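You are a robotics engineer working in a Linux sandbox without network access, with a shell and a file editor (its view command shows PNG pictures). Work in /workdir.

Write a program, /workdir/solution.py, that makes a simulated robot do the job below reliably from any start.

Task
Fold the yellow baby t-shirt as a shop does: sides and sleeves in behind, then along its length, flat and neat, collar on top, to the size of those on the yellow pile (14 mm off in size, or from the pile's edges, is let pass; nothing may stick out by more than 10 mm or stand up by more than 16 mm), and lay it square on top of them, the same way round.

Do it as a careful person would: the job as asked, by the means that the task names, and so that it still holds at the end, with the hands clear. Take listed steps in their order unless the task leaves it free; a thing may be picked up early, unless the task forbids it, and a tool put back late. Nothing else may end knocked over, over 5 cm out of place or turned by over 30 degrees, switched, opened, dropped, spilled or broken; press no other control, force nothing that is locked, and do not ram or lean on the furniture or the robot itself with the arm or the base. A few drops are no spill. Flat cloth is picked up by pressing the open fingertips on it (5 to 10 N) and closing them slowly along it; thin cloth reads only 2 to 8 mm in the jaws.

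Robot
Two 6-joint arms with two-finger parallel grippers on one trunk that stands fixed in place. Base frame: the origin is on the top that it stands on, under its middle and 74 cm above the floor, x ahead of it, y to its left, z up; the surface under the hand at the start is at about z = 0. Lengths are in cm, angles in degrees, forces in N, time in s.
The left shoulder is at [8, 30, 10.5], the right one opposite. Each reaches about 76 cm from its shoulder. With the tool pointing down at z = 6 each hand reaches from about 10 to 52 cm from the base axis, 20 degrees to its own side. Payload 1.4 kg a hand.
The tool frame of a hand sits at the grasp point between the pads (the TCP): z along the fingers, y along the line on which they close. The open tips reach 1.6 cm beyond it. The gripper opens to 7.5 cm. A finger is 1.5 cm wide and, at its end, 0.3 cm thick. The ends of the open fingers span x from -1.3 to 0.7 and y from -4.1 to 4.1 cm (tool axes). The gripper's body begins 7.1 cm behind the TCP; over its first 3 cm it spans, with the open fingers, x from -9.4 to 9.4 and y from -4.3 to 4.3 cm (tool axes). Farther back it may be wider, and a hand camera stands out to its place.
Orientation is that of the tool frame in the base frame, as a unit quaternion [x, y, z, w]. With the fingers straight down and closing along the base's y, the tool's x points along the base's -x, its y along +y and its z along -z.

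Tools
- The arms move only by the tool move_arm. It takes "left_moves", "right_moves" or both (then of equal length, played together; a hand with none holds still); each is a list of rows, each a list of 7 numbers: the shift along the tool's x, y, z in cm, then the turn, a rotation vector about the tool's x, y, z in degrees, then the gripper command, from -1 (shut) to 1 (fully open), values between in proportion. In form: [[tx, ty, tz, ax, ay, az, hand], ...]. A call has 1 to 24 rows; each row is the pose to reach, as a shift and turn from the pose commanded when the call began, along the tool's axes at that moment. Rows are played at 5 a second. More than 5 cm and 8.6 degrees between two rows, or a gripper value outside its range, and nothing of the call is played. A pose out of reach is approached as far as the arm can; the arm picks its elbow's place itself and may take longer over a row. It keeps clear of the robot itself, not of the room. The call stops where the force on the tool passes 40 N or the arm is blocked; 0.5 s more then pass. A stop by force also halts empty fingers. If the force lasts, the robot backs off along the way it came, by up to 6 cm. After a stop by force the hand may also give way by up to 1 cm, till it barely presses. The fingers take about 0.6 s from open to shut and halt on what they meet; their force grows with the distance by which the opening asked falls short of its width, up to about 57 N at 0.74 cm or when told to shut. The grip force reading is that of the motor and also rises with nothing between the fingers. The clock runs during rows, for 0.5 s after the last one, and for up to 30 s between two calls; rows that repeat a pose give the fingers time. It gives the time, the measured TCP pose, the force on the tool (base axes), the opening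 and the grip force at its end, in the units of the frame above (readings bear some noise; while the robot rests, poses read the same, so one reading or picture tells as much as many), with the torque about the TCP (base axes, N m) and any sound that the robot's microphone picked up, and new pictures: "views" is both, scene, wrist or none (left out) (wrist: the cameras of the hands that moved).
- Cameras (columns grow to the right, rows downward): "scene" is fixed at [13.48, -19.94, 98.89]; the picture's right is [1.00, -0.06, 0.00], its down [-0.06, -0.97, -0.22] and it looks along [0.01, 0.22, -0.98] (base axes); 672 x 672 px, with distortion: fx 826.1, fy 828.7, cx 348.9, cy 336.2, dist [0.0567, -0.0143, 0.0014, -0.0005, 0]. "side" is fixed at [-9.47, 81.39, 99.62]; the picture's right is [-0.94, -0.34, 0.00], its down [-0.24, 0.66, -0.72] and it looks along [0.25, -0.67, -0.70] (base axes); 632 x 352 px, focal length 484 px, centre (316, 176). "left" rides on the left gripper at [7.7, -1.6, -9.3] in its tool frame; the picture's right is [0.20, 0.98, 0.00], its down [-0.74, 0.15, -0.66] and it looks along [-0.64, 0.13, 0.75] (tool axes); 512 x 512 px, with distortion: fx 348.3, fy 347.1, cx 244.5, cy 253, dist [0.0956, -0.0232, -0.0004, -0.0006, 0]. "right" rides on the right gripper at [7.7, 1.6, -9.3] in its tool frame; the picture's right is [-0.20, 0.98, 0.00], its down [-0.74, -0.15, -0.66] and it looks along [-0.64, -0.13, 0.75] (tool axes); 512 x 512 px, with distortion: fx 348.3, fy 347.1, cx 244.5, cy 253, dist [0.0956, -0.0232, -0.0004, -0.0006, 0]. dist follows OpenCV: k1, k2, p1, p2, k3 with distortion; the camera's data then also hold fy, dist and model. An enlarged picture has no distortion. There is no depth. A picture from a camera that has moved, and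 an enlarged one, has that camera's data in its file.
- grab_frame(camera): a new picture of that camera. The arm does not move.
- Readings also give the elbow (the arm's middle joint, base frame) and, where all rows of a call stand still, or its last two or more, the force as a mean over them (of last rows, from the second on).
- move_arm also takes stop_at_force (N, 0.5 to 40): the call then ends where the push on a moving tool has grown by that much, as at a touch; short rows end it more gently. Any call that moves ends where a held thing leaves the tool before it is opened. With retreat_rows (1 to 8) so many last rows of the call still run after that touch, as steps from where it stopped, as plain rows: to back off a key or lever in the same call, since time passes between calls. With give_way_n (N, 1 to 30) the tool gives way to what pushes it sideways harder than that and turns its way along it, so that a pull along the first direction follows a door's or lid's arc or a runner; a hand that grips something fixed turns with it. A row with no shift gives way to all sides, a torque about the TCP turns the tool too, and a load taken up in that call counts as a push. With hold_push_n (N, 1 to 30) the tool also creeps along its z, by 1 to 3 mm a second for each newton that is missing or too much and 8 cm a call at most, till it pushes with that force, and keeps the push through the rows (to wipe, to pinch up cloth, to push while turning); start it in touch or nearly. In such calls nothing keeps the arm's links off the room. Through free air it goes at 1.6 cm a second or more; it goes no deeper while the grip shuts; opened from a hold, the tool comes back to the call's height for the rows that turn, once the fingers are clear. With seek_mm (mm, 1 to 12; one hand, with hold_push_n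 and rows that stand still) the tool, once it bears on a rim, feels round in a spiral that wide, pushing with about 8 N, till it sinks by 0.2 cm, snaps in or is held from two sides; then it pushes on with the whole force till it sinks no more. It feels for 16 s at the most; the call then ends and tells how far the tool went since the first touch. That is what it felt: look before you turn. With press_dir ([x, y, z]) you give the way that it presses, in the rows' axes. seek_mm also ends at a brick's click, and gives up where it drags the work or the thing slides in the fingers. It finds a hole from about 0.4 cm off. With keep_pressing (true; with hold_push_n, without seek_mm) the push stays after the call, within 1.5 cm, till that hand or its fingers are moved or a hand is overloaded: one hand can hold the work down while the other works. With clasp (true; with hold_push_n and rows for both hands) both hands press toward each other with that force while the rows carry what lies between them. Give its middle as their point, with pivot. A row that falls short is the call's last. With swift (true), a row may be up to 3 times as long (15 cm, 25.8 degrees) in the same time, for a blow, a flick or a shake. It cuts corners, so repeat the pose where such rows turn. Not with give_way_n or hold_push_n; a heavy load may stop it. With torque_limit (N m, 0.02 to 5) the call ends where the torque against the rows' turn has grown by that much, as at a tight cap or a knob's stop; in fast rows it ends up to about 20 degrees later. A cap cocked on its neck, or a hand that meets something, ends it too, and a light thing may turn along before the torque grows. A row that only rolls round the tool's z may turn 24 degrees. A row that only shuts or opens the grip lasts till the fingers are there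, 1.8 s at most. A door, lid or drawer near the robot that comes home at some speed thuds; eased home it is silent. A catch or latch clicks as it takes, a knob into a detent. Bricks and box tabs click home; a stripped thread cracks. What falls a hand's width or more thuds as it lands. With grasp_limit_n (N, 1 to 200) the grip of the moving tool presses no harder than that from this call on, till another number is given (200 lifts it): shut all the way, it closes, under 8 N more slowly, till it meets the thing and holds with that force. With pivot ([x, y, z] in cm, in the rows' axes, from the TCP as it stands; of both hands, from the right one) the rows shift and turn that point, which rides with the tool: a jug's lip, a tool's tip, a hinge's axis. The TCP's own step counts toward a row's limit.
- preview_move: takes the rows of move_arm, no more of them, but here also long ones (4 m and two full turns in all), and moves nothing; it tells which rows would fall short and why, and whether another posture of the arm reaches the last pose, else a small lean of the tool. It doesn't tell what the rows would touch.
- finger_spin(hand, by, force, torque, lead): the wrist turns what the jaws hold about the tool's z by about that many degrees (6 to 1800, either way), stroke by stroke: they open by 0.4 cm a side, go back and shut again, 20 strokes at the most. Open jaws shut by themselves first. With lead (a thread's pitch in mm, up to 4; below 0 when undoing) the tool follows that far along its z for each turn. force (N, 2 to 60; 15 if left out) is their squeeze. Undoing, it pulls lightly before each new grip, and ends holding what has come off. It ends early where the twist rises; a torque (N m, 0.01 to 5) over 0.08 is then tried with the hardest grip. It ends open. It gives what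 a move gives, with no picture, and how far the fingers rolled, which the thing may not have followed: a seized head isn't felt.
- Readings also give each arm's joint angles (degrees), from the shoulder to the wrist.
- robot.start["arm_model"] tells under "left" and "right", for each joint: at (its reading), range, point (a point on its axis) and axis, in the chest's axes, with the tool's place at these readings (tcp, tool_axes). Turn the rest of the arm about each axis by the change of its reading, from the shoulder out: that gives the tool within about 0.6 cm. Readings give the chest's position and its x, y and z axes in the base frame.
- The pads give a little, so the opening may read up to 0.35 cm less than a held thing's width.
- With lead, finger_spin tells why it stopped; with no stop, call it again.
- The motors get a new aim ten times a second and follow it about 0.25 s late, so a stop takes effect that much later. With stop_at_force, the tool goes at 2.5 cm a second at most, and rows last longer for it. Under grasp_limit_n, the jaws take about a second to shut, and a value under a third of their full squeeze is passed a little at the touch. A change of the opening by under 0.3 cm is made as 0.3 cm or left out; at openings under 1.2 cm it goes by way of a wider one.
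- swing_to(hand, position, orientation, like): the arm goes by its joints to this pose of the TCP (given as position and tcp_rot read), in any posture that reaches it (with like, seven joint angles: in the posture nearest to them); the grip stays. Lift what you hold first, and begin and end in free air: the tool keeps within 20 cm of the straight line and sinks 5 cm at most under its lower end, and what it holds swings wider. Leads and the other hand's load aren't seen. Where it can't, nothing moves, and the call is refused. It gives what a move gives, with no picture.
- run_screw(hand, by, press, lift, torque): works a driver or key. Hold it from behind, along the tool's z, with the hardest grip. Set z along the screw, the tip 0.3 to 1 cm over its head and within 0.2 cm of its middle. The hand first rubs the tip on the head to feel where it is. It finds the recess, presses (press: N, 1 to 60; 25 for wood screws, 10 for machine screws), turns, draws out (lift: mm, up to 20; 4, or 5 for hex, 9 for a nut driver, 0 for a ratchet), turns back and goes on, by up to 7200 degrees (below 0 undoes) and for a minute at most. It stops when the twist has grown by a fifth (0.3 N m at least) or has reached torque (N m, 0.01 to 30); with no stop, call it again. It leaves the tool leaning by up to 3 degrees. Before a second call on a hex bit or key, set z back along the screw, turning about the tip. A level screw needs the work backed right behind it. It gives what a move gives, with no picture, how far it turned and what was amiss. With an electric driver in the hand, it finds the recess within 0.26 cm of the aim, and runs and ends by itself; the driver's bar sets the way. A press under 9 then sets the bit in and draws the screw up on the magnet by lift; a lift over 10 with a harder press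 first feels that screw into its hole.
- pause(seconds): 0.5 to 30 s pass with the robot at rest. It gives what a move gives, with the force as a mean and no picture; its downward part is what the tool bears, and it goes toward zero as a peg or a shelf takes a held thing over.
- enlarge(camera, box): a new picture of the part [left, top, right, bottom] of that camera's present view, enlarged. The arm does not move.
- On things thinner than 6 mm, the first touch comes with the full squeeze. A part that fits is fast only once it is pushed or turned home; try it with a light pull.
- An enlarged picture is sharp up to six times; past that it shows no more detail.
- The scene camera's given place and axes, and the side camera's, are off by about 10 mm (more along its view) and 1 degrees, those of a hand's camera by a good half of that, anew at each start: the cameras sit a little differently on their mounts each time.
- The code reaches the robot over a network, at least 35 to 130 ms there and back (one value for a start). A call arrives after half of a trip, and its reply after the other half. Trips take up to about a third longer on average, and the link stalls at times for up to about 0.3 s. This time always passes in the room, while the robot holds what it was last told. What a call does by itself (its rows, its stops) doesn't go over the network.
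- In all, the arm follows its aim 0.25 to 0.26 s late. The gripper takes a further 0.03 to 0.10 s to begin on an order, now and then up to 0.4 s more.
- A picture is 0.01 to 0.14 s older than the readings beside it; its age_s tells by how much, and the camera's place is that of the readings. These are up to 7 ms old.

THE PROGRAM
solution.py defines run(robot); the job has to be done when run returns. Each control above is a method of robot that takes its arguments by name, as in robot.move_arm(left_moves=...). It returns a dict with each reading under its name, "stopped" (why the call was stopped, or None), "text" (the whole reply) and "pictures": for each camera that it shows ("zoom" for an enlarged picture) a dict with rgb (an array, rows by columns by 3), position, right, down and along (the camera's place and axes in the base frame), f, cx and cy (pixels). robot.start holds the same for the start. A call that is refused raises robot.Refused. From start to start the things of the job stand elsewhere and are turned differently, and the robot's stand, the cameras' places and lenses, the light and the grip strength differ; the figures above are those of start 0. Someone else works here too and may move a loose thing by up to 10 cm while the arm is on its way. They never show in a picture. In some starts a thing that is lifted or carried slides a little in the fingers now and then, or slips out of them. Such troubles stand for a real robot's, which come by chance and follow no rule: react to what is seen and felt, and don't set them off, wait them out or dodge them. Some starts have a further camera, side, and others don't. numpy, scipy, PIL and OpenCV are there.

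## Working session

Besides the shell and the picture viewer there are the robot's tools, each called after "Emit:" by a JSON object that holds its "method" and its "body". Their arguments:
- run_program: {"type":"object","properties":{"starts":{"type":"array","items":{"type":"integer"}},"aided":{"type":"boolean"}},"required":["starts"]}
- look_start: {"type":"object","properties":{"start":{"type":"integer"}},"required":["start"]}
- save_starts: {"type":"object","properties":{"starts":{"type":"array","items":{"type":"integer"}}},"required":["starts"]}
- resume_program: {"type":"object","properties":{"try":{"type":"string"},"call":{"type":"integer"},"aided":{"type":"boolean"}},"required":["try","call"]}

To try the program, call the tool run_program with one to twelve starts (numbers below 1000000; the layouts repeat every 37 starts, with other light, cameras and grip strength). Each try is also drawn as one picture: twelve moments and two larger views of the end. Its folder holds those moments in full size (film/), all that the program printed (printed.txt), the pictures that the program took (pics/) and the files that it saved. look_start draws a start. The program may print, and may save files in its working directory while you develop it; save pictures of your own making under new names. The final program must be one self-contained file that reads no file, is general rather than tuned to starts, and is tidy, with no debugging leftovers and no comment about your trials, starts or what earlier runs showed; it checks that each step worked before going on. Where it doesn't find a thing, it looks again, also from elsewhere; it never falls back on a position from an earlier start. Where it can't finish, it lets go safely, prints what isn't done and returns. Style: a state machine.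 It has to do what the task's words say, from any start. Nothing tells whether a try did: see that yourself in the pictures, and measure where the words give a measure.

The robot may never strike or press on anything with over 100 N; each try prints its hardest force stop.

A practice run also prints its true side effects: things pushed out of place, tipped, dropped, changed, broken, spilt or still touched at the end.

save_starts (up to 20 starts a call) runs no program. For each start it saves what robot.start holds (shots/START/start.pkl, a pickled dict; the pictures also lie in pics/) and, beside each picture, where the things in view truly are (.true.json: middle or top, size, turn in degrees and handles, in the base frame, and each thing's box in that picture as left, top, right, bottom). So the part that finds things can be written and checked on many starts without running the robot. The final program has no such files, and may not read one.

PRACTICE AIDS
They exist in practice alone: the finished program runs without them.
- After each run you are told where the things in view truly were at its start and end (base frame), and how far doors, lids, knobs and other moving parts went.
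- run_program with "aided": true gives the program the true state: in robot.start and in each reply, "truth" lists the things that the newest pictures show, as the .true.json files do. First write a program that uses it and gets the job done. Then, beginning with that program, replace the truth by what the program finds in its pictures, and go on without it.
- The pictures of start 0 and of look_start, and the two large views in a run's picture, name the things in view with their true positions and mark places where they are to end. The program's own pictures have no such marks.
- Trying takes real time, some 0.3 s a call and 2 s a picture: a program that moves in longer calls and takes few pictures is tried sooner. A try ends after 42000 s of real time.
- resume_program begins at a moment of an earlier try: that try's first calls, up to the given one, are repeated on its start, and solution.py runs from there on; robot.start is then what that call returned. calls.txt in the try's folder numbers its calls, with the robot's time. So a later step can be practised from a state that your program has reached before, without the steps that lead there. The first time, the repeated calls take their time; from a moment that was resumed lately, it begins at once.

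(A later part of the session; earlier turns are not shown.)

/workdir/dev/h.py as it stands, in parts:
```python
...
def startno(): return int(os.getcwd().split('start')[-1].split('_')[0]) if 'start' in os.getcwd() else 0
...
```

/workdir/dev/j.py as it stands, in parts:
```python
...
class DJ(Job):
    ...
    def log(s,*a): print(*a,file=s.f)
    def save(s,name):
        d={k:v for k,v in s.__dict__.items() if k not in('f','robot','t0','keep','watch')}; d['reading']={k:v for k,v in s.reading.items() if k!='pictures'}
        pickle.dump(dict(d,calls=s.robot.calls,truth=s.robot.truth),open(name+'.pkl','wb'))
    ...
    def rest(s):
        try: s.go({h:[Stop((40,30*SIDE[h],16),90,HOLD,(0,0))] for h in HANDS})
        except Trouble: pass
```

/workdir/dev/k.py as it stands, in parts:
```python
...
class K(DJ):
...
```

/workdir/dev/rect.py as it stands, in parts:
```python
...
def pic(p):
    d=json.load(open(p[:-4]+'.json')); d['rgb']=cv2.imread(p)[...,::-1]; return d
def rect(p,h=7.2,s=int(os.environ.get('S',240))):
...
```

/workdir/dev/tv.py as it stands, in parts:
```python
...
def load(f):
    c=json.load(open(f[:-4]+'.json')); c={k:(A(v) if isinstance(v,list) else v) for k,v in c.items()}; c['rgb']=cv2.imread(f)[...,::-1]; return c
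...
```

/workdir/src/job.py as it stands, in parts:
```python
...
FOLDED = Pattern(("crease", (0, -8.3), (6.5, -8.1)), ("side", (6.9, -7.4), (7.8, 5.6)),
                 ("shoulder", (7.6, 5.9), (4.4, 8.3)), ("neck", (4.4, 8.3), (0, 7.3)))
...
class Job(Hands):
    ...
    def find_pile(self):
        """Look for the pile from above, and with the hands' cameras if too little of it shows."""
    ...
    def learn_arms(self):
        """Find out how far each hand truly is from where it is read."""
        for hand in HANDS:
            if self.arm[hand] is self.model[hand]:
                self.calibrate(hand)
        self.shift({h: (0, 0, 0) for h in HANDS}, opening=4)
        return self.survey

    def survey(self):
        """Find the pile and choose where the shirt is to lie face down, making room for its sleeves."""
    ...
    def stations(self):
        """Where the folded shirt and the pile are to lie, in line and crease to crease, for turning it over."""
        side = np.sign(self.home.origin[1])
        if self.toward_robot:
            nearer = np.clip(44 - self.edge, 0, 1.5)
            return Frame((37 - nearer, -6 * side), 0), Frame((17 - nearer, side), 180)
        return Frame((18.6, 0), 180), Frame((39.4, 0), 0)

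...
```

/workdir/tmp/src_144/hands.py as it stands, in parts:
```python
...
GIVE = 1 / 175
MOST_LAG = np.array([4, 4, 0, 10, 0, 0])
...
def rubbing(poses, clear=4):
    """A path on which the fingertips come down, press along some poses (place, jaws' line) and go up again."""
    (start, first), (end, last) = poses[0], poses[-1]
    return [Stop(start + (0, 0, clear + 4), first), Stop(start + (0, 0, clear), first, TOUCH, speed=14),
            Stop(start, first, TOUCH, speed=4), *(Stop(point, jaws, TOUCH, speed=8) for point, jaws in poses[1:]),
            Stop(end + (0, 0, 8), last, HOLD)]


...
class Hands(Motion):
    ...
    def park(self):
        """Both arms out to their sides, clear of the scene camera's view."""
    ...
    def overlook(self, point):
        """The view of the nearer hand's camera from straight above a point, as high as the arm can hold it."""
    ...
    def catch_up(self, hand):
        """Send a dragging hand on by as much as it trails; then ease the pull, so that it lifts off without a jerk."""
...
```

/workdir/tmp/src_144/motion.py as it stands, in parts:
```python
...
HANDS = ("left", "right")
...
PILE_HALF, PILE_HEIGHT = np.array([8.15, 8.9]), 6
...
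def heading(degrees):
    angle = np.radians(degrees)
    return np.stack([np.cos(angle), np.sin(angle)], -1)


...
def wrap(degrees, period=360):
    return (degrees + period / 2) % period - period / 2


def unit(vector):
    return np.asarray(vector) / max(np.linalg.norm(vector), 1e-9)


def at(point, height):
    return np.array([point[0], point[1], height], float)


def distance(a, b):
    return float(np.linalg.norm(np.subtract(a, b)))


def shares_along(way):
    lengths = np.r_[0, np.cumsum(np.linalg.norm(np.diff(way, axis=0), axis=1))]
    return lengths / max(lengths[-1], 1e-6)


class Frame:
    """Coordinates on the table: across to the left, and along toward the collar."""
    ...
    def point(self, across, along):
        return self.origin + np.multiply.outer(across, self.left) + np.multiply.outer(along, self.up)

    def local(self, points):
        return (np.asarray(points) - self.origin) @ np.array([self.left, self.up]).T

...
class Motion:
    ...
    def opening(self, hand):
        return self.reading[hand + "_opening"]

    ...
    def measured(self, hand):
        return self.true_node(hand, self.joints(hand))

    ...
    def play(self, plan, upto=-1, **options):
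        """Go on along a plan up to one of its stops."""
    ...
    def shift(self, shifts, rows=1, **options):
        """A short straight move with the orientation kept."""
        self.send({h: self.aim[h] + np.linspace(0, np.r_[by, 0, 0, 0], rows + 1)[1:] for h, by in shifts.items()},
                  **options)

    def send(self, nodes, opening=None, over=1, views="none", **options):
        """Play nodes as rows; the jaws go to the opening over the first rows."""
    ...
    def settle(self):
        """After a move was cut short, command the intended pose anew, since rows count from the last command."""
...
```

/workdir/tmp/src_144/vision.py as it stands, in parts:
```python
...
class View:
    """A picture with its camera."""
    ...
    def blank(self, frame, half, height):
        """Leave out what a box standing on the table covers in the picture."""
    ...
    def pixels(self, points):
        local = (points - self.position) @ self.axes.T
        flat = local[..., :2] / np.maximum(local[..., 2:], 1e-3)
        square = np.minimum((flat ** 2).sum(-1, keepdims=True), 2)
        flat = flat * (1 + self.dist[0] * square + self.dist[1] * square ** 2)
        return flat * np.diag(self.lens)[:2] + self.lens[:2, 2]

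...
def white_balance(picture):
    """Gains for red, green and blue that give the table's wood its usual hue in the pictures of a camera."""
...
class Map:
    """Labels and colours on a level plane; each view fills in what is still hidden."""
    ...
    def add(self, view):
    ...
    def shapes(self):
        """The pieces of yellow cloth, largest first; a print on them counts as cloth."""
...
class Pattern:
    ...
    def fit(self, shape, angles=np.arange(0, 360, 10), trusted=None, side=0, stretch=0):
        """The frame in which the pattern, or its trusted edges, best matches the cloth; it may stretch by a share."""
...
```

```bash
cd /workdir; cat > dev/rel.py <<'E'
import numpy as np,sys
def rel(k,m,n,p,yaw):
    a=np.radians(yaw+90); up=np.array([np.cos(a),np.sin(a)]); left=np.array([-up[1],up[0]])
    f=lambda q:np.round([(np.array(q)-p)@left,(np.array(q)-p)@up],1)
    print(k,'mid',f(m),'neck',f(n))
E
python3 - <<'E'
import sys; sys.path.insert(0,'/workdir/dev'); from rel import *
rel(3000,(34.6,40.3),(26.8,37.2),(34.1,38.9),110)
rel(3002,(30,41.3),(22,46),(30.5,42.2),62)
rel(3017,(24.1,-19.1),(31.3,-23.8),(24.9,-18.3),-105)
rel(3020,(26.4,33),(17.7,33.7),(25.5,32.9),91)
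rel(3024,(31.5,-23.4),(38.6,-27.6),(31.6,-23.1),-111)
rel(3028,(31.7,-24.4),(40.2,-26.8),(32.4,-24.9),-92)
rel(3033,(26.5,28),(17.5,28),(26.5,28.7),87)
rel(3035,(25.1,52.4),(16.4,52.9),(24.2,52.3),102)
E
cat > dev/ends.py <<'E'
# ends.py RUN [starts]: per start: empty pile, last view at the station, last view at home
from rect import *
run=sys.argv[1]; ks=sys.argv[2:] or sorted(r.split('start')[1] for r in glob.glob(f'/workdir/runs/{run}_start*')); cols=[]
for k in ks:
    W=[p for p in sorted(glob.glob(f'/workdir/runs/{run}_start{k}/pics/*.png')) if 'scene' not in p and 'side' not in p]
    pos={p:json.load(open(p[:-4]+'.json'))['position'] for p in W}
    st=[p for p in W if pos[p][2]>24 and abs(pos[p][1])<8]
    print(k,[os.path.basename(p)[:5] for p in W[-8:]])
    cols.append(np.vstack([rect(st[-1]),rect(W[-1])]))
c=min(5,len(cols)); cols+=[0*cols[0]]*(-len(cols)%c)
cv2.imwrite('/workdir/tmp/a.jpg',np.vstack([np.hstack(cols[i:i+c]) for i in range(0,len(cols),c)]),[1,90])
E
python3 dev/ends.py 144
```

```text
3000 mid [-1.1 -0.9] neck [-0.9  7.4]
3002 mid [1. 0.] neck [0.6 9.3]
3017 mid [-1.  -0.6] neck [-3.7  7.6]
3020 mid [-0.1 -0.9] neck [-0.9  7.8]
3024 mid [-0.3  0. ] neck [-1.7  8.1]
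3028 mid [ 0.5 -0.7] neck [-1.6  7.9]
3033 mid [ 0.7 -0. ] neck [1.2 9. ]
3035 mid [ 0.1 -0.9] neck [-2.2  7.5]
3000 ['112_l', '122_r', '166_l', '178_r', '213_r', '235_l', '241_l', '260_l']
3002 ['105_r', '122_l', '132_r', '194_l', '206_r', '240_r', '259_l', '266_l']
3006 ['149_l', '158_l', '200_l', '212_r', '214_r', '245_r', '262_l', '268_l']
3013 ['259_l', '268_l', '315_r', '325_r', '357_r', '377_r', '416_r', '479_r']
3017 ['113_l', '113_r', '135_r', '144_l', '202_r', '235_r', '250_r', '268_r']
3020 ['145_l', '154_l', '202_l', '213_r', '215_r', '249_r', '262_l', '268_l']
3024 ['243_l', '243_r', '259_r', '268_l', '277_l', '331_r', '363_r', '378_r']
3028 ['226_r', '245_r', '254_r', '257_r', '289_r', '292_r', '302_r', '308_r']
3033 ['295_r', '306_l', '306_r', '327_l', '336_r', '386_r', '417_r', '435_l']
3035 ['096_r', '114_r', '124_l', '176_l', '189_r', '223_r', '243_l', '249_l']
```

View /workdir/tmp/a.jpg

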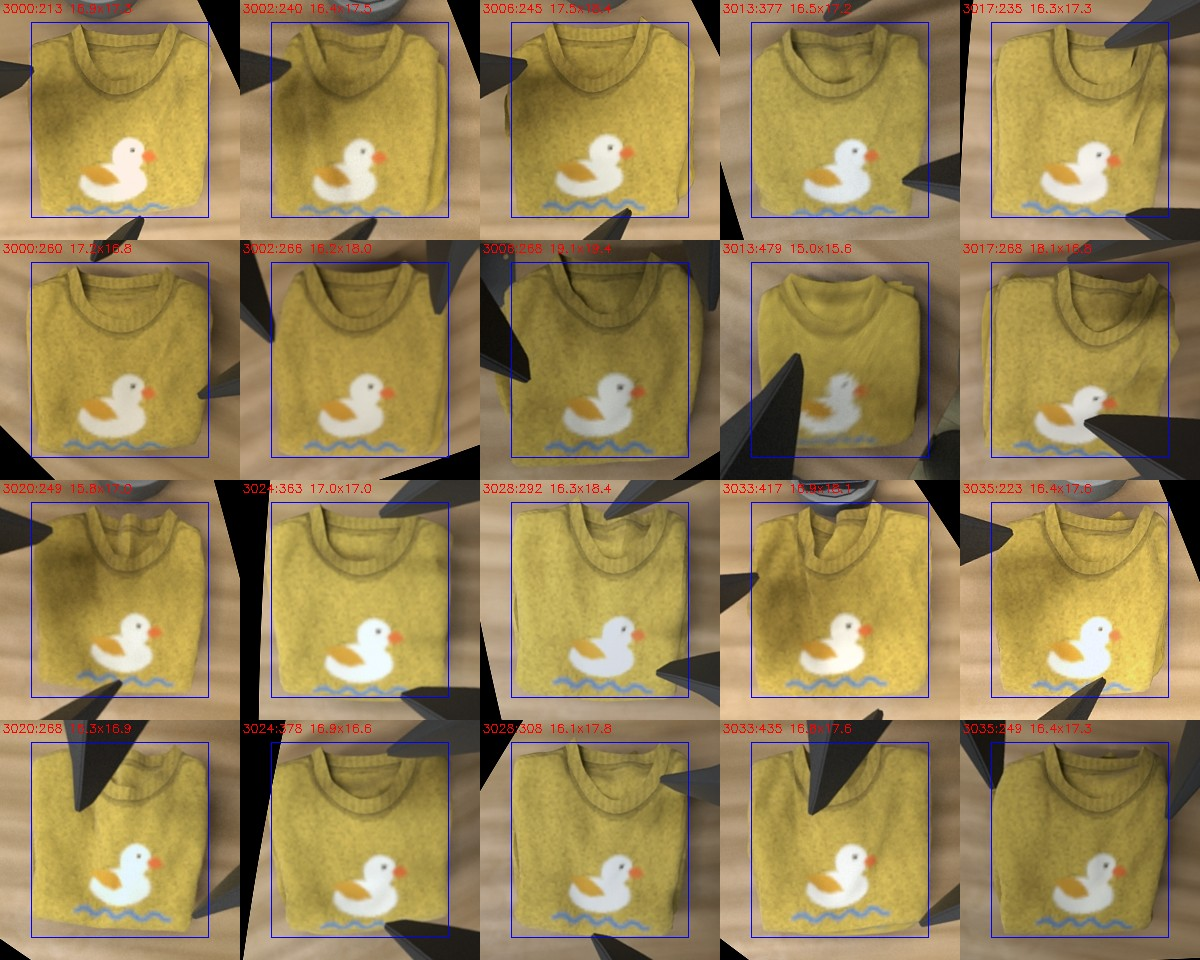

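```bash
cd /workdir; cat > dev/q.py <<'E'
from rect import *
def V(p): return View(pic(p),white_balance(pic(os.path.dirname(p)+f"/000_{p[:-4].split('_')[-1]}.png")))
def draw(v,f,h,tag,pts=(),s=240):
    g=np.linspace(11,-11,s); A,B=np.meshgrid(g,g); P=f.point(A.ravel(),B.ravel())
    im=cv2.remap(v.rgb,v.pixels(np.c_[P,np.full(len(P),h)]).reshape(s,s,2).astype(np.float32),None,cv2.INTER_CUBIC)[...,::-1].copy()
    c=lambda x:int((11-x)/22*s); cv2.rectangle(im,(c(8.15),c(8.9)),(c(-8.15),c(-8.9)),(255,0,0),1)
    for p in pts: cv2.circle(im,(c(p[0]),c(p[1])),3,(0,0,255),-1)
    cv2.putText(im,tag,(2,12),0,.4,(0,0,255),1); return im
def near(v,h): return min(Map([v],h).shapes(),key=lambda x:distance(x.centre,v.position[:2]))
def pile_frame(v,ang):
    d=v.position[:2]; v.blank(Frame(d+20.6*heading(ang+180),0),np.array([9.8,20])[::-1],0)
    sh=near(v,5.4); f=FOLDED.fit(sh,ang+np.arange(-10,11,5)); return f,sh
def P(run,n): return glob.glob(f'/workdir/runs/{run}/pics/{int(n):03d}_*.png')[0]
def grid(T,c):
    T=T+[0*T[0]]*(-len(T)%c); cv2.imwrite('/workdir/tmp/a.jpg',np.vstack([np.hstack(T[i:i+c]) for i in range(0,len(T),c)]),[1,90])
E
cat > tmp/f2.py <<'E'
import sys; sys.path.insert(0,'/workdir/dev'); from q import *
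D={3000:(178,213,[(-1.1,-.9),(-.9,7.4)]),3002:(206,240,[(1,0),(.6,9.3)]),3006:(212,245,[]),3013:(325,377,[]),3017:(202,235,[(-1,-.6),(-3.7,7.6)]),3020:(213,249,[(-.1,-.9),(-.9,7.8)]),3024:(331,363,[(-.3,0),(-1.7,8.1)]),3028:(254,292,[(.5,-.7),(-1.6,7.9)]),3033:(386,417,[(.7,0),(1.2,9)]),3035:(189,223,[(.1,-.9),(-2.2,7.5)])}
T=[]
for k,(a,b,pts) in D.items():
    r=f'144_start{k}'; v,w=V(P(r,a)),V(P(r,b)); ang=180 if v.position[0]<28 else 0
    f,sh=pile_frame(v,ang); s2=near(w,7.2); o=f.local(s2.outline[s2.seen]); o1=f.local(sh.outline[sh.seen])
    print(k,'cam',v.position.round(1),(w.position-v.position).round(1),'rot',round(np.degrees(Rotation.from_matrix(w.axes@v.axes.T).magnitude())),'pile',o1.min(0).round(1),o1.max(0).round(1),'Q',(o.min(0)+PILE_HALF).round(1),(o.max(0)-PILE_HALF).round(1))
    T.append(np.vstack([draw(v,f,5.4,str(k)),draw(w,f,7.2,'',pts)]))
grid(T,5)
E
python3 tmp/f2.py
```

```text
3000 cam [17.9  0.4 34.6] [0.2 0.2 0. ] rot 0 pile [-8.1 -8.8] [8.2 8.3] Q [-0.9  0.5] [-0.  -0.2]
3002 cam [15.6  0.  36.1] [0.1 0.1 0. ] rot 0 pile [-8.  -8.8] [8.1 8.3] Q [0.8 0.4] [1.  0.7]
3006 cam [24.6 -8.  35.7] [-8.3  8.2  0.4] rot 20 pile [-7.2  2.4] [6.8 8. ] Q [-7.2 18.7] [-5.5 19.3]
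3013 cam [39.1  1.1 34.1] [0.2 0.1 0.1] rot 0 pile [-8.  -8.1] [7.9 8.1] Q [-1.4 -0.4] [-0.6 -0.3]
3017 cam [39.5  0.2 33.2] [-0.   0.4  0.2] rot 0 pile [-8.1 -8.3] [8.  8.1] Q [0.2 0.3] [0.2 0. ]
3020 cam [26.8 -6.4 33.4] [-9.4  6.6  1.1] rot 20 pile [-5.1  0.8] [8.1 8.4] Q [-1.3 19.4] [-1.2 19. ]
3024 cam [39.5  1.6 34.2] [ 0.1 -0.1 -0.1] rot 0 pile [-8.  -8.2] [8.  8.1] Q [0.5 1. ] [0.9 0.2]
3028 cam [38.1  0.7 36.5] [-0.1  1.9 -2.5] rot 10 pile [-8.1 -8.8] [8.  8.7] Q [ 1.5 -0.3] [1.7 0.3]
3033 cam [15.   1.3 35.5] [ 0.1 -0.  -0.3] rot 0 pile [-7.9 -6.9] [8.  8.2] Q [0.6 0.6] [1.4 0.6]
3035 cam [16.9 -1.1 33.8] [ 0.2 -0.1  0.2] rot 0 pile [-7.9 -8.6] [8.1 8.5] Q [ 0.5 -0. ] [ 0.6 -0.3]
```

View /workdir/tmp/a.jpg

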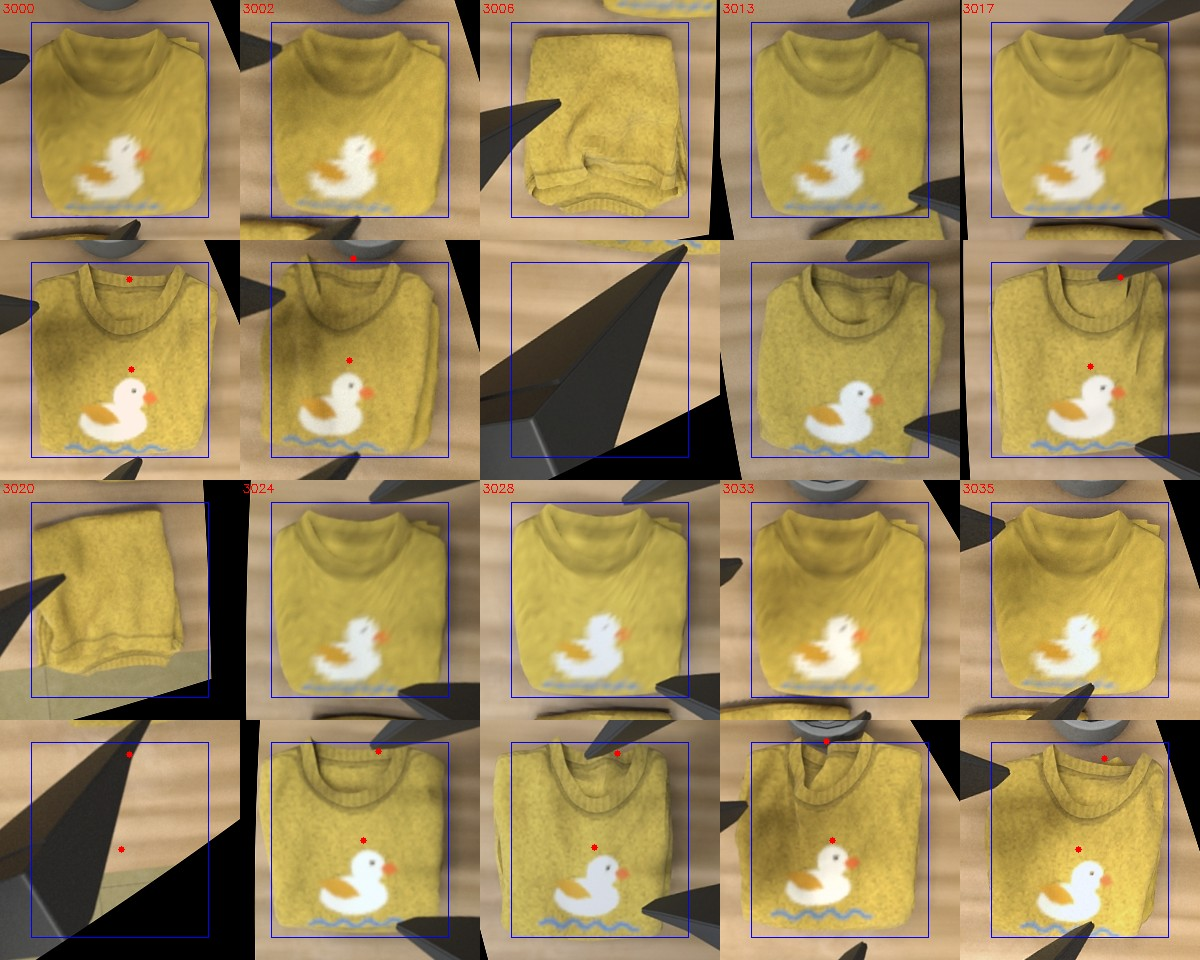

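```bash
cd /workdir; sed -n 1,36p dev/j.py | cut -c1-220; grep -n "def drive" -A16 dev/j.py | cut -c1-200; grep -n "def overlook" -A24 src/hands.py; grep -n "def settle" -A16 src/motion.py; grep -n grab runs/144_start3017/calls.txt | tail -6; sed -n 212,222p runs/144_start3017/calls.txt | tr '\n' ';'
cat > solution.py <<'E'
import sys; sys.path.insert(0,'/workdir/dev')
from j import *
def run(robot):
    b=DJ(robot); b.learn_arms(); b.survey(); b.save('cal')
E
```

```text
"""dev harness round src/job.py"""
import sys,os,time,pickle,traceback; sys.path[:0]=['/workdir/src','/workdir/dev']
from job import *
import job,hands,vision
from h import variant,startno,Proxy,A
class DJ(Job):
    def __init__(s,robot,state=None):
        s.f=open('log.txt','w',buffering=1); s.t0=time.time(); s.n=0; s.keep=[]
        if not state: Job.__init__(s,Proxy(robot)); return
        s.robot=Proxy(robot); d=pickle.load(open(state if state[0]=='/' else '/workdir/runs/'+state+'.pkl','rb')); s.robot.calls=d.pop('calls'); s.robot.truth=d.pop('truth'); s.astray=set(); s.__dict__.update(d)
        for k,v in dict(hangs=int(d.get('just_spread',0)),smoothings=1,slides=0,nudges=0,doubtful=False,tucks=0,layings=1,fresh_starts=0,flared=None,half_length=8.9,fold_order=HANDS,sides_folded=0,strokes=0,just_spread=F
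        if not hasattr(s.calibration,'beyond'): s.calibration=Calibration(pickle.load(open(f'/workdir/shots/{startno()}/start.pkl','rb'))['pictures']['scene'])
        if 'gains' not in d: s.gains=dict(left=1,right=1); s.calibration.gains=1
        if 'farthest' not in d: s.farthest=FARTHEST_X+10*(s.home is not None and s.home.up[0]<0)
        if 'model' not in d:
            st=pickle.load(open(f'/workdir/shots/{startno()}/start.pkl','rb')); s.model={h:Arm(st['arm_model'][h],A(st['chest position'])) for h in HANDS}; s.arm=dict(s.model); s.pile_view=None; s.toward_robot=s.home.up[
    def log(s,*a): print(*a,file=s.f)
    def save(s,name):
        d={k:v for k,v in s.__dict__.items() if k not in('f','robot','t0','keep','watch')}; d['reading']={k:v for k,v in s.reading.items() if k!='pictures'}
        pickle.dump(dict(d,calls=s.robot.calls,truth=s.robot.truth),open(name+'.pkl','wb'))
    def plan(s,paths):
        t=time.process_time(); p=super().plan(paths); s.last=p; return p
    def play(s,plan,*a,**k):
        if plan.done==0: s.log(f'  plan cost={plan.cost:.0f} clash={plan.clash:.1f}')
        super().play(plan,*a,**k)
    def send(s,nodes,**k):
        try: super().send(nodes,**k)
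        finally:
            s.log(f"  #{s.robot.calls} t={s.reading['time_s']:.0f} w={time.time()-s.t0:.0f}",*[f"|{h[0]} {s.tip(h).round(1)} d={(s.tip(h)-s.aim[h][:3]).round(1)} {s.aim[h][3:].round()} o={s.opening(h)} f={s.reading[h+'_f
    def rejoined(s,nodes): s.log('DETOUR',[l[:150] for l in s.reading['text'].split('\n') if 'reach' in l]); return super().rejoined(nodes)
    def pinch(s,grips):
        c=s.robot.calls
        try: super().pinch(grips)
        finally: s.log('PINCH calls',s.robot.calls-c,*[(h[0],s.opening(h)) for h in grips])
    def offset(s,h,shape):
        o=super().offset(h,shape); s.log('OFFSET',h,o.round(2)); return o*getattr(s,'trust',1)
65:    def drive(s,first='learn_arms',until=None,limit=30):
66-        state=getattr(s,first)
67-        for k in range(limit):
68-            name=s.name=state.__name__; s.log('STATE',name,'call',s.robot.calls); s.save(f'{name}_{s.robot.calls}')
69-            if name==until or (until and name in until.split()) or sum(s.troubles.values())>s.most or time.time()-s.t0>5400+700*(s.loaded or name in('stack','fetch_pile')): break
70-            state=s.step(state)
71-            if state is None: break
72-    watch={}; name=""; most=5
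73-    def snap(s,hands,half=16):
74-        c=np.mean([s.tip(h) for h in hands],0); s.n+=1
75-        if len(hands)==1:
76-            h=next(iter(hands)); cv2.imwrite(f'p{s.n:02d}.jpg',s.robot.grab_frame(camera=h)['pictures'][h]['rgb'][...,::-1]); s.n+=1
77-        s.side(f'p{s.n:02d}',[c[0],c[1],max(c[2]-6,2)],half)
78-    def let_go(s,plan,opening=2):
79-        W=s.watch.get(s.name,())
80-        for i in W:
81-            if 0<=i<len(plan.marks)-3: s.play(plan,i); s.snap(plan.nodes)
150:    def overlook(self, point):
151-        """The view of the nearer hand's camera from straight above a point, as high as the arm can hold it."""
152-        hand = "left" if point[1] > 5 else "right"
153-        point = self.away_from_foot(hand, point)
154-        camera, sight = CAMERA * [1, SIDE[hand], 1] - TIP, SIGHT * [1, SIDE[hand], 1]
155-        level = Rotation.align_vectors([[0, 0, -1]], [sight])[0]
156-        rotations = Rotation.from_euler("z", np.arange(0, 360, 10)[:, None], degrees=True) * level
157-        for height in range(35, 24, -1):
158-            tips = at(point, height) - rotations.apply(camera)
159-            margin, balls = self.postures(hand, tips, rotations.as_matrix())
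160-            room = np.minimum.reduce([margin / 3, body_gap(balls), rear_gap(balls[:, 0]) + 2,
161-                                      self.farthest - (balls[:, 0, :, 0] + RADII).max(1) + 2])
162-            if room.max() > 2.5:
163-                break
164-        best = np.argmax(room)
165-        yaw, *lean = tool_turns(rotations[best])
166-        self.go({hand: [Stop(tips[best], yaw - 90, AIMED, lean)]}, opening=WIDE, views="wrist")
167-        return self.wrist(hand)
168-
169-    def offset(self, hand, shape):
170-        """How far the cloth near a hovering hand lies from where the scene picture had it."""
171-        view, tip = self.wrist(hand).blank(self.pile, PILE_HALF + 1.5, PILE_HEIGHT + .5), self.tip(hand)
172-        doubt = 2 if shape.map.view.sees(tip + DIAMOND * 4) else 3
173-        _, shift, fit = register(view, tip, shape, 8, doubt)
174-        self.log('REG', hand, shift.round(1), round(fit, 2))
465:    def settle(self):
466-        """After a move was cut short, command the intended pose anew, since rows count from the last command."""
467-        while self.astray:
468-            hand = self.astray.pop()
469-            places, rotations = self.commands(hand, self.aim[hand][None])
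470-            try:
471-                self.reading = self.robot.swing_to(
472-                    hand=hand, position=places[0].tolist(), orientation=rotations[0].as_quat().tolist(),
473-                    like=list(self.reading[hand + "_joint angles"]))
474-            except self.robot.Refused:
475-                self.aim[hand] = self.measured(hand)
476-
477-    def rejoined(self, nodes):
478-        """Nodes with rows put before them that lead there from the present pose."""
479-        steps = {}
480-        for hand, n in nodes.items():
481-            self.aim[hand][3] = n[0, 3] + wrap(self.aim[hand][3] - n[0, 3])
178:178 472.7 s grab_frame
179:179 473.3 s grab_frame
184:184 494.9 s grab_frame
193:193 522.0 s grab_frame
213:213 584.1 s grab_frame
221:221 610.9 s grab_frame
212 583.9 s move_arm;213 584.1 s grab_frame;214 594.3 s move_arm;215 599.1 s move_arm;216 600.4 s move_arm;217 601.6 s move_arm;218 603.1 s move_arm;219 604.8 s move_arm;220 610.8 s move_arm;221 610.9 s grab_frame;222 617.9 s move_arm;
```

Emit:
{"method": "run_program", "body": {"starts": [3017,2003], "aided": true}}

```text
start 3017: the program ran to its end; ended at 117 s after 60 calls; force stops 0; side effects: tee pile was pushed out of place; picture: runs/145_start3017/film.png
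truly, at the start (base frame, cm): yellow baby t-shirt middle [20.2, 13.7, 1.7], its own corners (two of the hem, then the upper outer ends) [[20.9, 18.0, 0.2], [18.2, 14.9, 0.2], [28.3, 7.6, 0.2], [13.0, 11.5, 1.2]], the middle of its top edge [16.8, 21.8, 0.3], 35% lying open; folded baby t-shirt middle [23.5, -17.6, 5.0], turned -109.0 degrees; folded baby t-shirt middle [23.4, -19.2, 3.0], turned -108.0 degrees; folded baby t-shirt middle [24.1, -18.7, 1.0], turned -111.0 degrees
truly, at the end (base frame, cm): yellow baby t-shirt middle [20.2, 13.7, 1.7], its own corners (two of the hem, then the upper outer ends) [[20.9, 18.0, 0.2], [18.2, 14.9, 0.2], [28.3, 7.6, 0.2], [13.0, 11.5, 1.2]], the middle of its top edge [16.8, 21.8, 0.3], 35% lying open; folded baby t-shirt middle [23.6, -35.5, 5.0], turned -110.0 degrees; folded baby t-shirt middle [23.4, -37.1, 3.0], turned -109.0 degrees; folded baby t-shirt middle [24.1, -36.6, 1.0], turned -111.0 degrees

start 2003: the program ran to its end; ended at 106 s after 59 calls; force stops 0; side effects: none; picture: runs/145_start2003/film.png
truly, at the start (base frame, cm): yellow baby t-shirt middle [23.8, 10.9, 1.7], its own corners (two of the hem, then the upper outer ends) [[21.7, 7.1, 0.2], [25.4, 9.1, 0.2], [18.3, 19.4, 0.2], [31.4, 10.5, 1.2]], the middle of its top edge [24.3, 2.1, 0.3], 35% lying open; folded baby t-shirt middle [29.3, 41.5, 5.0], turned 64.0 degrees; folded baby t-shirt middle [29.5, 42.7, 3.0], turned 65.0 degrees; aloe sample pack middle [34.5, -44.5, 1.2], turned 94.0 degrees; folded baby t-shirt middle [28.8, 42.2, 1.0], turned 62.0 degrees; rose sample pack middle [25.0, -44.5, 1.2], turned 85.0 degrees; camomile sample pack middle [15.5, -44.5, 1.2], turned 92.0 degrees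; teal sample box inner wall middle [25.0, -58.2, 0.2], turned to -0.0 degrees (shut 90.0, open 0.0); teal sample box wall top middle [25.0, -60.9, 0.2], turned to -0.0 degrees (shut 90.0, open 0.0)
truly, at the end (base frame, cm): yellow baby t-shirt middle [23.8, 10.9, 1.7], its own corners (two of the hem, then the upper outer ends) [[21.7, 7.1, 0.2], [25.4, 9.1, 0.2], [18.3, 19.4, 0.2], [31.4, 10.5, 1.2]], the middle of its top edge [24.3, 2.1, 0.3], 35% lying open; camomile sample pack middle [15.5, -44.5, 1.2], turned 92.0 degrees; rose sample pack middle [25.0, -44.5, 1.2], turned 85.0 degrees; folded baby t-shirt middle [29.3, 41.5, 5.0], turned 64.0 degrees; teal sample box inner wall middle [25.0, -58.2, 0.2], turned to -0.0 degrees (shut 90.0, open 0.0); folded baby t-shirt middle [29.5, 42.7, 3.0], turned 65.0 degrees; folded baby t-shirt middle [28.8, 42.2, 1.0], turned 62.0 degrees; teal sample box wall top middle [25.0, -60.9, 0.2], turned to -0.0 degrees (shut 90.0, open 0.0); teal sample box front wall middle [25.0, -63.7, 0.2], turned to -0.0 degrees (shut 90.0, open 0.0); aloe sample pack middle [34.5, -44.5, 1.2], turned 94.0 degrees; teal sample box left front ear middle [37.6, -63.6, 0.2], turned to -0.0 degrees (shut 90.0, open 0.0); teal sample box middle [25.0, -74.8, 0.2], turned -180.0 degrees; teal sample box left side middle [37.6, -74.8, 0.2], turned to 0.0 degrees (shut 90.0, open 0.0)
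truly, parts that move: teal sample box inner wall turns from 90 (shut) to 0 (open) degrees: -0 at the start, -0 to -0 on the way, -0 at the end; teal sample box wall top turns from 90 (shut) to 0 (open) degrees: -0 at the start, -0 to -0 on the way, -0 at the end; teal sample box front wall turns from 90 (shut) to 0 (open) degrees: -0 at the start, -0 to -0 on the way, -0 at the end; teal sample box left front ear turns from 90 (shut) to 0 (open) degrees: -0 at the start, -0 to -0 on the way, -0 at the end; teal sample box left side turns from 90 (shut) to 0 (open) degrees: 0 at the start, 0 to 0 on the way, 0 at the end
```

```bash
cd /workdir; cat > dev/sl.py <<'E'
from k import *
CASES={3017:('145_start3017/cal',(23.5,-17.6,341)),2003:('145_start2003/cal',(29.3,41.5,154))}
def begin(robot):
    name,h=CASES[startno()]; b=K(robot,name); b.n=0; b.reading=robot.start; b.home=Frame(h[:2],h[2])
    for hd in HANDS: b.aim[hd]=b.measured(hd); b.grip[hd]=b.opening(hd); b.astray.add(hd)
    b.settle(); b.pile=b.stations()[1]; b.pile_moved=True; b.pile_top=8; b.stacked=True; b.smoothings=1
    b.find_pile(); b.rel('before'); return b
def slide(b,goal,along=0,across=0,jaws=0,op=7.5,speed=8,press=13,via=(),catch=True,hand=None,lean=(0,0)):
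    pile,b.pile=b.pile,None; turn=wrap(goal.angle-pile.angle); way=[pile.origin,*map(np.array,via),goal.origin]; way[-1]=goal.origin+(1.2 if catch else 3.5)*unit(goal.origin-way[-2]); sh=shares_along(way)
    way=[Frame(p,pile.angle+turn*s).point(across,along) for p,s in zip(way,sh)]; plans=[]
    for h in [hand] if hand else HANDS:
        tips=[at(p,6.7-GIVE*press*distance(p,b.arm[h].base)) for p in way]
        path=rubbing(list(zip(tips,pile.angle+jaws+1.1*turn*sh)),10.7-tips[0][2])
        for s in path[3:-1]: s.speed=speed
        plans.append(b.plan({h:path}))
    plan=min(plans,key=lambda p:p.cost); (h,)=plan.nodes
    b.play(plan,2,opening=op); b.log('M',b.measured(h).round(1)); b.play(plan,-2); b.log('M',b.measured(h).round(1),b.reading[h+'_force'])
    if catch: b.catch_up(h)
    else:
        slack=wrap(b.measured(h)-b.aim[h])*(MOST_LAG>0); b.send({h:b.aim[h]+np.linspace(0,slack,5)[1:]}); b.shift({h:(0,0,8)},4)
    b.pile=goal; b.overlook(goal.origin); b.rel('after')
E
grep -n "class Stop" -A14 src/motion.py; cat > solution.py <<'E'
import sys; sys.path.insert(0,'/workdir/dev')
from sl import *
def run(robot):
    b=begin(robot); slide(b,b.home,along=-3.6,jaws=-25,op=4); b.rest()
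E
cd tmp/dry && export PYTHONPATH=$PYTHONPATH:/workdir/tmp; python3 - <<'E'
from ld import *
import sl
b=load('145_start3017/cal'); b.pile=b.stations()[1]; b.rel=print; b.overlook=print; b.park(); sl.slide(b,b.home,along=-3.6,jaws=-25,op=4)
E
tail -8 log.txt | cut -c1-150
```

```text
211:class Stop:
212-    """A place on a hand's path: fingertips, the line the jaws close on, and the fingers' lean."""
213-
214-    def __init__(self, tip, jaws=None, firm=FREE, lean=(0, 0), speed=22):
215-        self.tip, self.lean = np.array(tip, float), np.array(lean, float)
216-        self.jaws, self.firm, self.speed = jaws, firm, speed
217-
218-    def shifted(self, by):
219-        return Stop(self.tip + by, self.jaws, self.firm, self.lean, self.speed)
220-
221-
222-class Plan:
223-    """Nodes (tip, yaw, lean) for each hand; marks are the nodes of the stops."""
224-
225-    def __init__(self, nodes, speeds, marks, cost, clash):
[ 23.56678647 -17.5986536 ]
after
  plan cost=9 clash=-1.5
  #63 t=117 w=2 |r [35.6  0.1  3.4] d=[-0.2  0.1 -0.1] [65.  0.  0.] o=4.0 f=-3.0
M [35.6  0.1  3.4 65.2 -0.2  0.1]
  #64 t=117 w=2 |r [ 19.3 -17.3   5.2] d=[-0.1  0.  -0.1] [44.  0.  0.] o=4.0 f=-3.0
M [ 19.3 -17.3   5.2  44.2  -0.2   0.1] [-1.1, -0.5, -3.0]
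  #65 t=117 w=2 |r [ 19.2 -17.2   5.2] d=[-0.1  0.  -0.1] [44.  0.  0.] o=4.0 f=-3.0
  plan cost=0 clash=-2.0
  #66 t=117 w=2 |r [ 19.2 -17.2  14.2] d=[-0.1  0.  -0.1] [44.  2. 10.] o=4.0 f=-3.0
```

Emit:
{"method": "resume_program", "body": {"try": "144_start3017", "call": 213, "aided": true}}

```text
start 3017: the program ran to its end; ended at 613 s after 16 calls; force stops 0; side effects: none; picture: runs/146_start3017/film.png
truly, at the start (base frame, cm): yellow baby t-shirt middle [20.2, 13.7, 1.7], its own corners (two of the hem, then the upper outer ends) [[20.9, 18.0, 0.2], [18.2, 14.9, 0.2], [28.3, 7.6, 0.2], [13.0, 11.5, 1.2]], the middle of its top edge [16.8, 21.8, 0.3], 35% lying open; folded baby t-shirt middle [23.5, -17.6, 5.0], turned -109.0 degrees; folded baby t-shirt middle [23.4, -19.2, 3.0], turned -108.0 degrees; folded baby t-shirt middle [24.1, -18.7, 1.0], turned -111.0 degrees
truly, at the end (base frame, cm): yellow baby t-shirt middle [23.3, -18.3, 7.3], its own corners (two of the hem, then the upper outer ends) [[28.6, -17.7, 6.6], [28.8, -22.5, 6.5], [28.3, -16.8, 7.3], [27.3, -22.5, 8.1]], the middle of its top edge [30.8, -22.3, 6.4], 26% lying open; folded baby t-shirt middle [23.5, -18.1, 5.0], turned -106.0 degrees; folded baby t-shirt middle [23.4, -19.7, 3.0], turned -105.0 degrees; folded baby t-shirt middle [24.1, -19.2, 1.0], turned -107.0 degrees; camomile sample pack middle [24.5, 64.5, 1.2], turned -88.0 degrees
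truly, parts that move: teal sample box inner wall turns from 90 (shut) to 0 (open) degrees: -0 at the start, -0 to -0 on the way, -0 at the end; teal sample box wall top turns from 90 (shut) to 0 (open) degrees: -0 at the start, -0 to -0 on the way, -0 at the end; teal sample box front wall turns from 90 (shut) to 0 (open) degrees: -0 at the start, -0 to -0 on the way, -0 at the end; teal sample box right front ear turns from 90 (shut) to 0 (open) degrees: -0 at the start, -0 to -0 on the way, -0 at the end
```

```bash
cd /workdir; grep -v "plan cost\|OVER" runs/146_start3017/log.txt | cut -c1-170
```

```text
PILE [39.5  1. ] 2
REL before ? [('yellow', False)]
  #69 t=595 w=49 |r [35.9  0.9  6.4] d=[ 0.  -0.1  2.9] [67.  0.  0.] o=3.99 f=8.9
M [35.9  0.9  6.4 66.9  1.8  1.9]
  #70 t=599 w=129 |r [ 22.7 -14.6   6.6] d=[3.4 2.8 1.3] [44.  0.  0.] o=3.99 f=10.4
M [ 22.7 -14.6   6.6  45.1   8.1   6.1] [5.8, 3.8, 10.4]
  #71 t=601 w=156 |r [ 19.4 -17.6   6.7] d=[3.5 2.5 1.3] [43.  0.  0.] o=3.99 f=11.6
  #72 t=602 w=180 |r [ 19.7 -17.3   6.6] d=[0.3 0.2 1.2] [44.  0.  0.] o=3.99 f=11.2
  #73 t=604 w=193 |r [ 19.4 -17.7  14.3] d=[-0.  -0.1 -0. ] [44.  2. 10.] o=3.99 f=-2.4
  #74 t=609 w=197 |r [ 25.7 -17.2  18.6] d=[ 0.   0.  -0.1] [-98.   9.  27.] o=7.5 f=-1.4
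REL after pile [23.5, -18.1] -16 | mid -0.2,-0.1 n -2.0,8.2 c -7.0,-7.3 6.9,-7.8 -7.1,7.3 7.4,7.0 z 9.6 | low -1.6,0.3 -0.9,0.9
  #76 t=613 w=200 |l [40.2 29.5 16.2] d=[ 0.2 -0.5  0.2] [ 0. 14.  0.] o=7.5 f=-4.0 |r [ 39.8 -29.8  16.1] d=[-0.2  0.2  0.1] [ 0. 14.  0.] o=7.5 f=2.9
```

```bash
cd /workdir; cat > solution.py <<'E'
import sys; sys.path.insert(0,'/workdir/dev')
from sl import *
def run(robot):
    b=begin(robot); b.overlook(np.array([30.,-14])); b.rel('before'); slide(b,b.home,along=-3.6,jaws=-25,op=4,speed=18,catch=False)
E
```

```text
(no output)
```

Emit:
{"method": "resume_program", "body": {"try": "144_start3017", "call": 213, "aided": true}}

```text
start 3017: the program ran to its end; ended at 610 s after 16 calls; force stops 0; side effects: none; picture: runs/147_start3017/film.png
truly, at the start (base frame, cm): yellow baby t-shirt middle [20.2, 13.7, 1.7], its own corners (two of the hem, then the upper outer ends) [[20.9, 18.0, 0.2], [18.2, 14.9, 0.2], [28.3, 7.6, 0.2], [13.0, 11.5, 1.2]], the middle of its top edge [16.8, 21.8, 0.3], 35% lying open; folded baby t-shirt middle [23.5, -17.6, 5.0], turned -109.0 degrees; folded baby t-shirt middle [23.4, -19.2, 3.0], turned -108.0 degrees; folded baby t-shirt middle [24.1, -18.7, 1.0], turned -111.0 degrees
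truly, at the end (base frame, cm): yellow baby t-shirt middle [24.6, -17.5, 7.3], its own corners (two of the hem, then the upper outer ends) [[29.9, -17.0, 6.6], [30.0, -21.8, 6.5], [29.7, -16.1, 7.3], [28.5, -21.8, 8.1]], the middle of its top edge [32.0, -21.6, 6.4], 26% lying open; folded baby t-shirt middle [24.8, -17.3, 5.0], turned -107.0 degrees; folded baby t-shirt middle [24.6, -19.0, 3.0], turned -106.0 degrees; folded baby t-shirt middle [25.3, -18.5, 1.0], turned -108.0 degrees; rose sample pack middle [15.0, 64.5, 1.2], turned -95.0 degrees; aloe sample pack middle [5.5, 64.5, 1.2], turned -86.0 degrees; camomile sample pack middle [24.5, 64.5, 1.2], turned -88.0 degrees; teal sample box inner wall middle [15.0, 78.2, 0.2], turned to -0.0 degrees (shut 90.0, open 0.0); teal sample box wall top middle [15.0, 80.9, 0.2], turned to -0.0 degrees (shut 90.0, open 0.0); teal sample box front wall middle [15.0, 83.7, 0.2], turned to -0.0 degrees (shut 90.0, open 0.0); teal sample box right front ear middle [27.6, 83.6, 0.2], turned to -0.0 degrees (shut 90.0, open 0.0)
truly, parts that move: teal sample box inner wall turns from 90 (shut) to 0 (open) degrees: -0 at the start, -0 to -0 on the way, -0 at the end; teal sample box wall top turns from 90 (shut) to 0 (open) degrees: -0 at the start, -0 to -0 on the way, -0 at the end; teal sample box front wall turns from 90 (shut) to 0 (open) degrees: -0 at the start, -0 to -0 on the way, -0 at the end; teal sample box right front ear turns from 90 (shut) to 0 (open) degrees: -0 at the start, -0 to -0 on the way, -0 at the end
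```

```bash
cd /workdir; grep  "^M\|REL" runs/147_start3017/log.txt | cut -c1-170
```

```text
REL before ? [('yellow', False)]
REL before pile [39.4, 1.1] 2 | mid -0.1,-0.0 n -1.7,8.5 c -7.0,-7.0 7.0,-7.9 -7.0,7.5 7.7,7.1 z 9.5 | low -0.5,0.4 -0.1,0.8
M [35.9  0.8  6.5 66.8  2.   1.5]
M [ 20.8 -16.8   6.6  44.9   7.8   5.4] [3.3, 3.8, 11.7]
REL after pile [24.8, -17.3] -17 | mid -0.2,-0.1 n -2.0,8.1 c -7.0,-7.3 6.9,-7.9 -7.1,7.3 7.4,7.0 z 9.6 | low -1.7,0.3 -1.0,0.8
```

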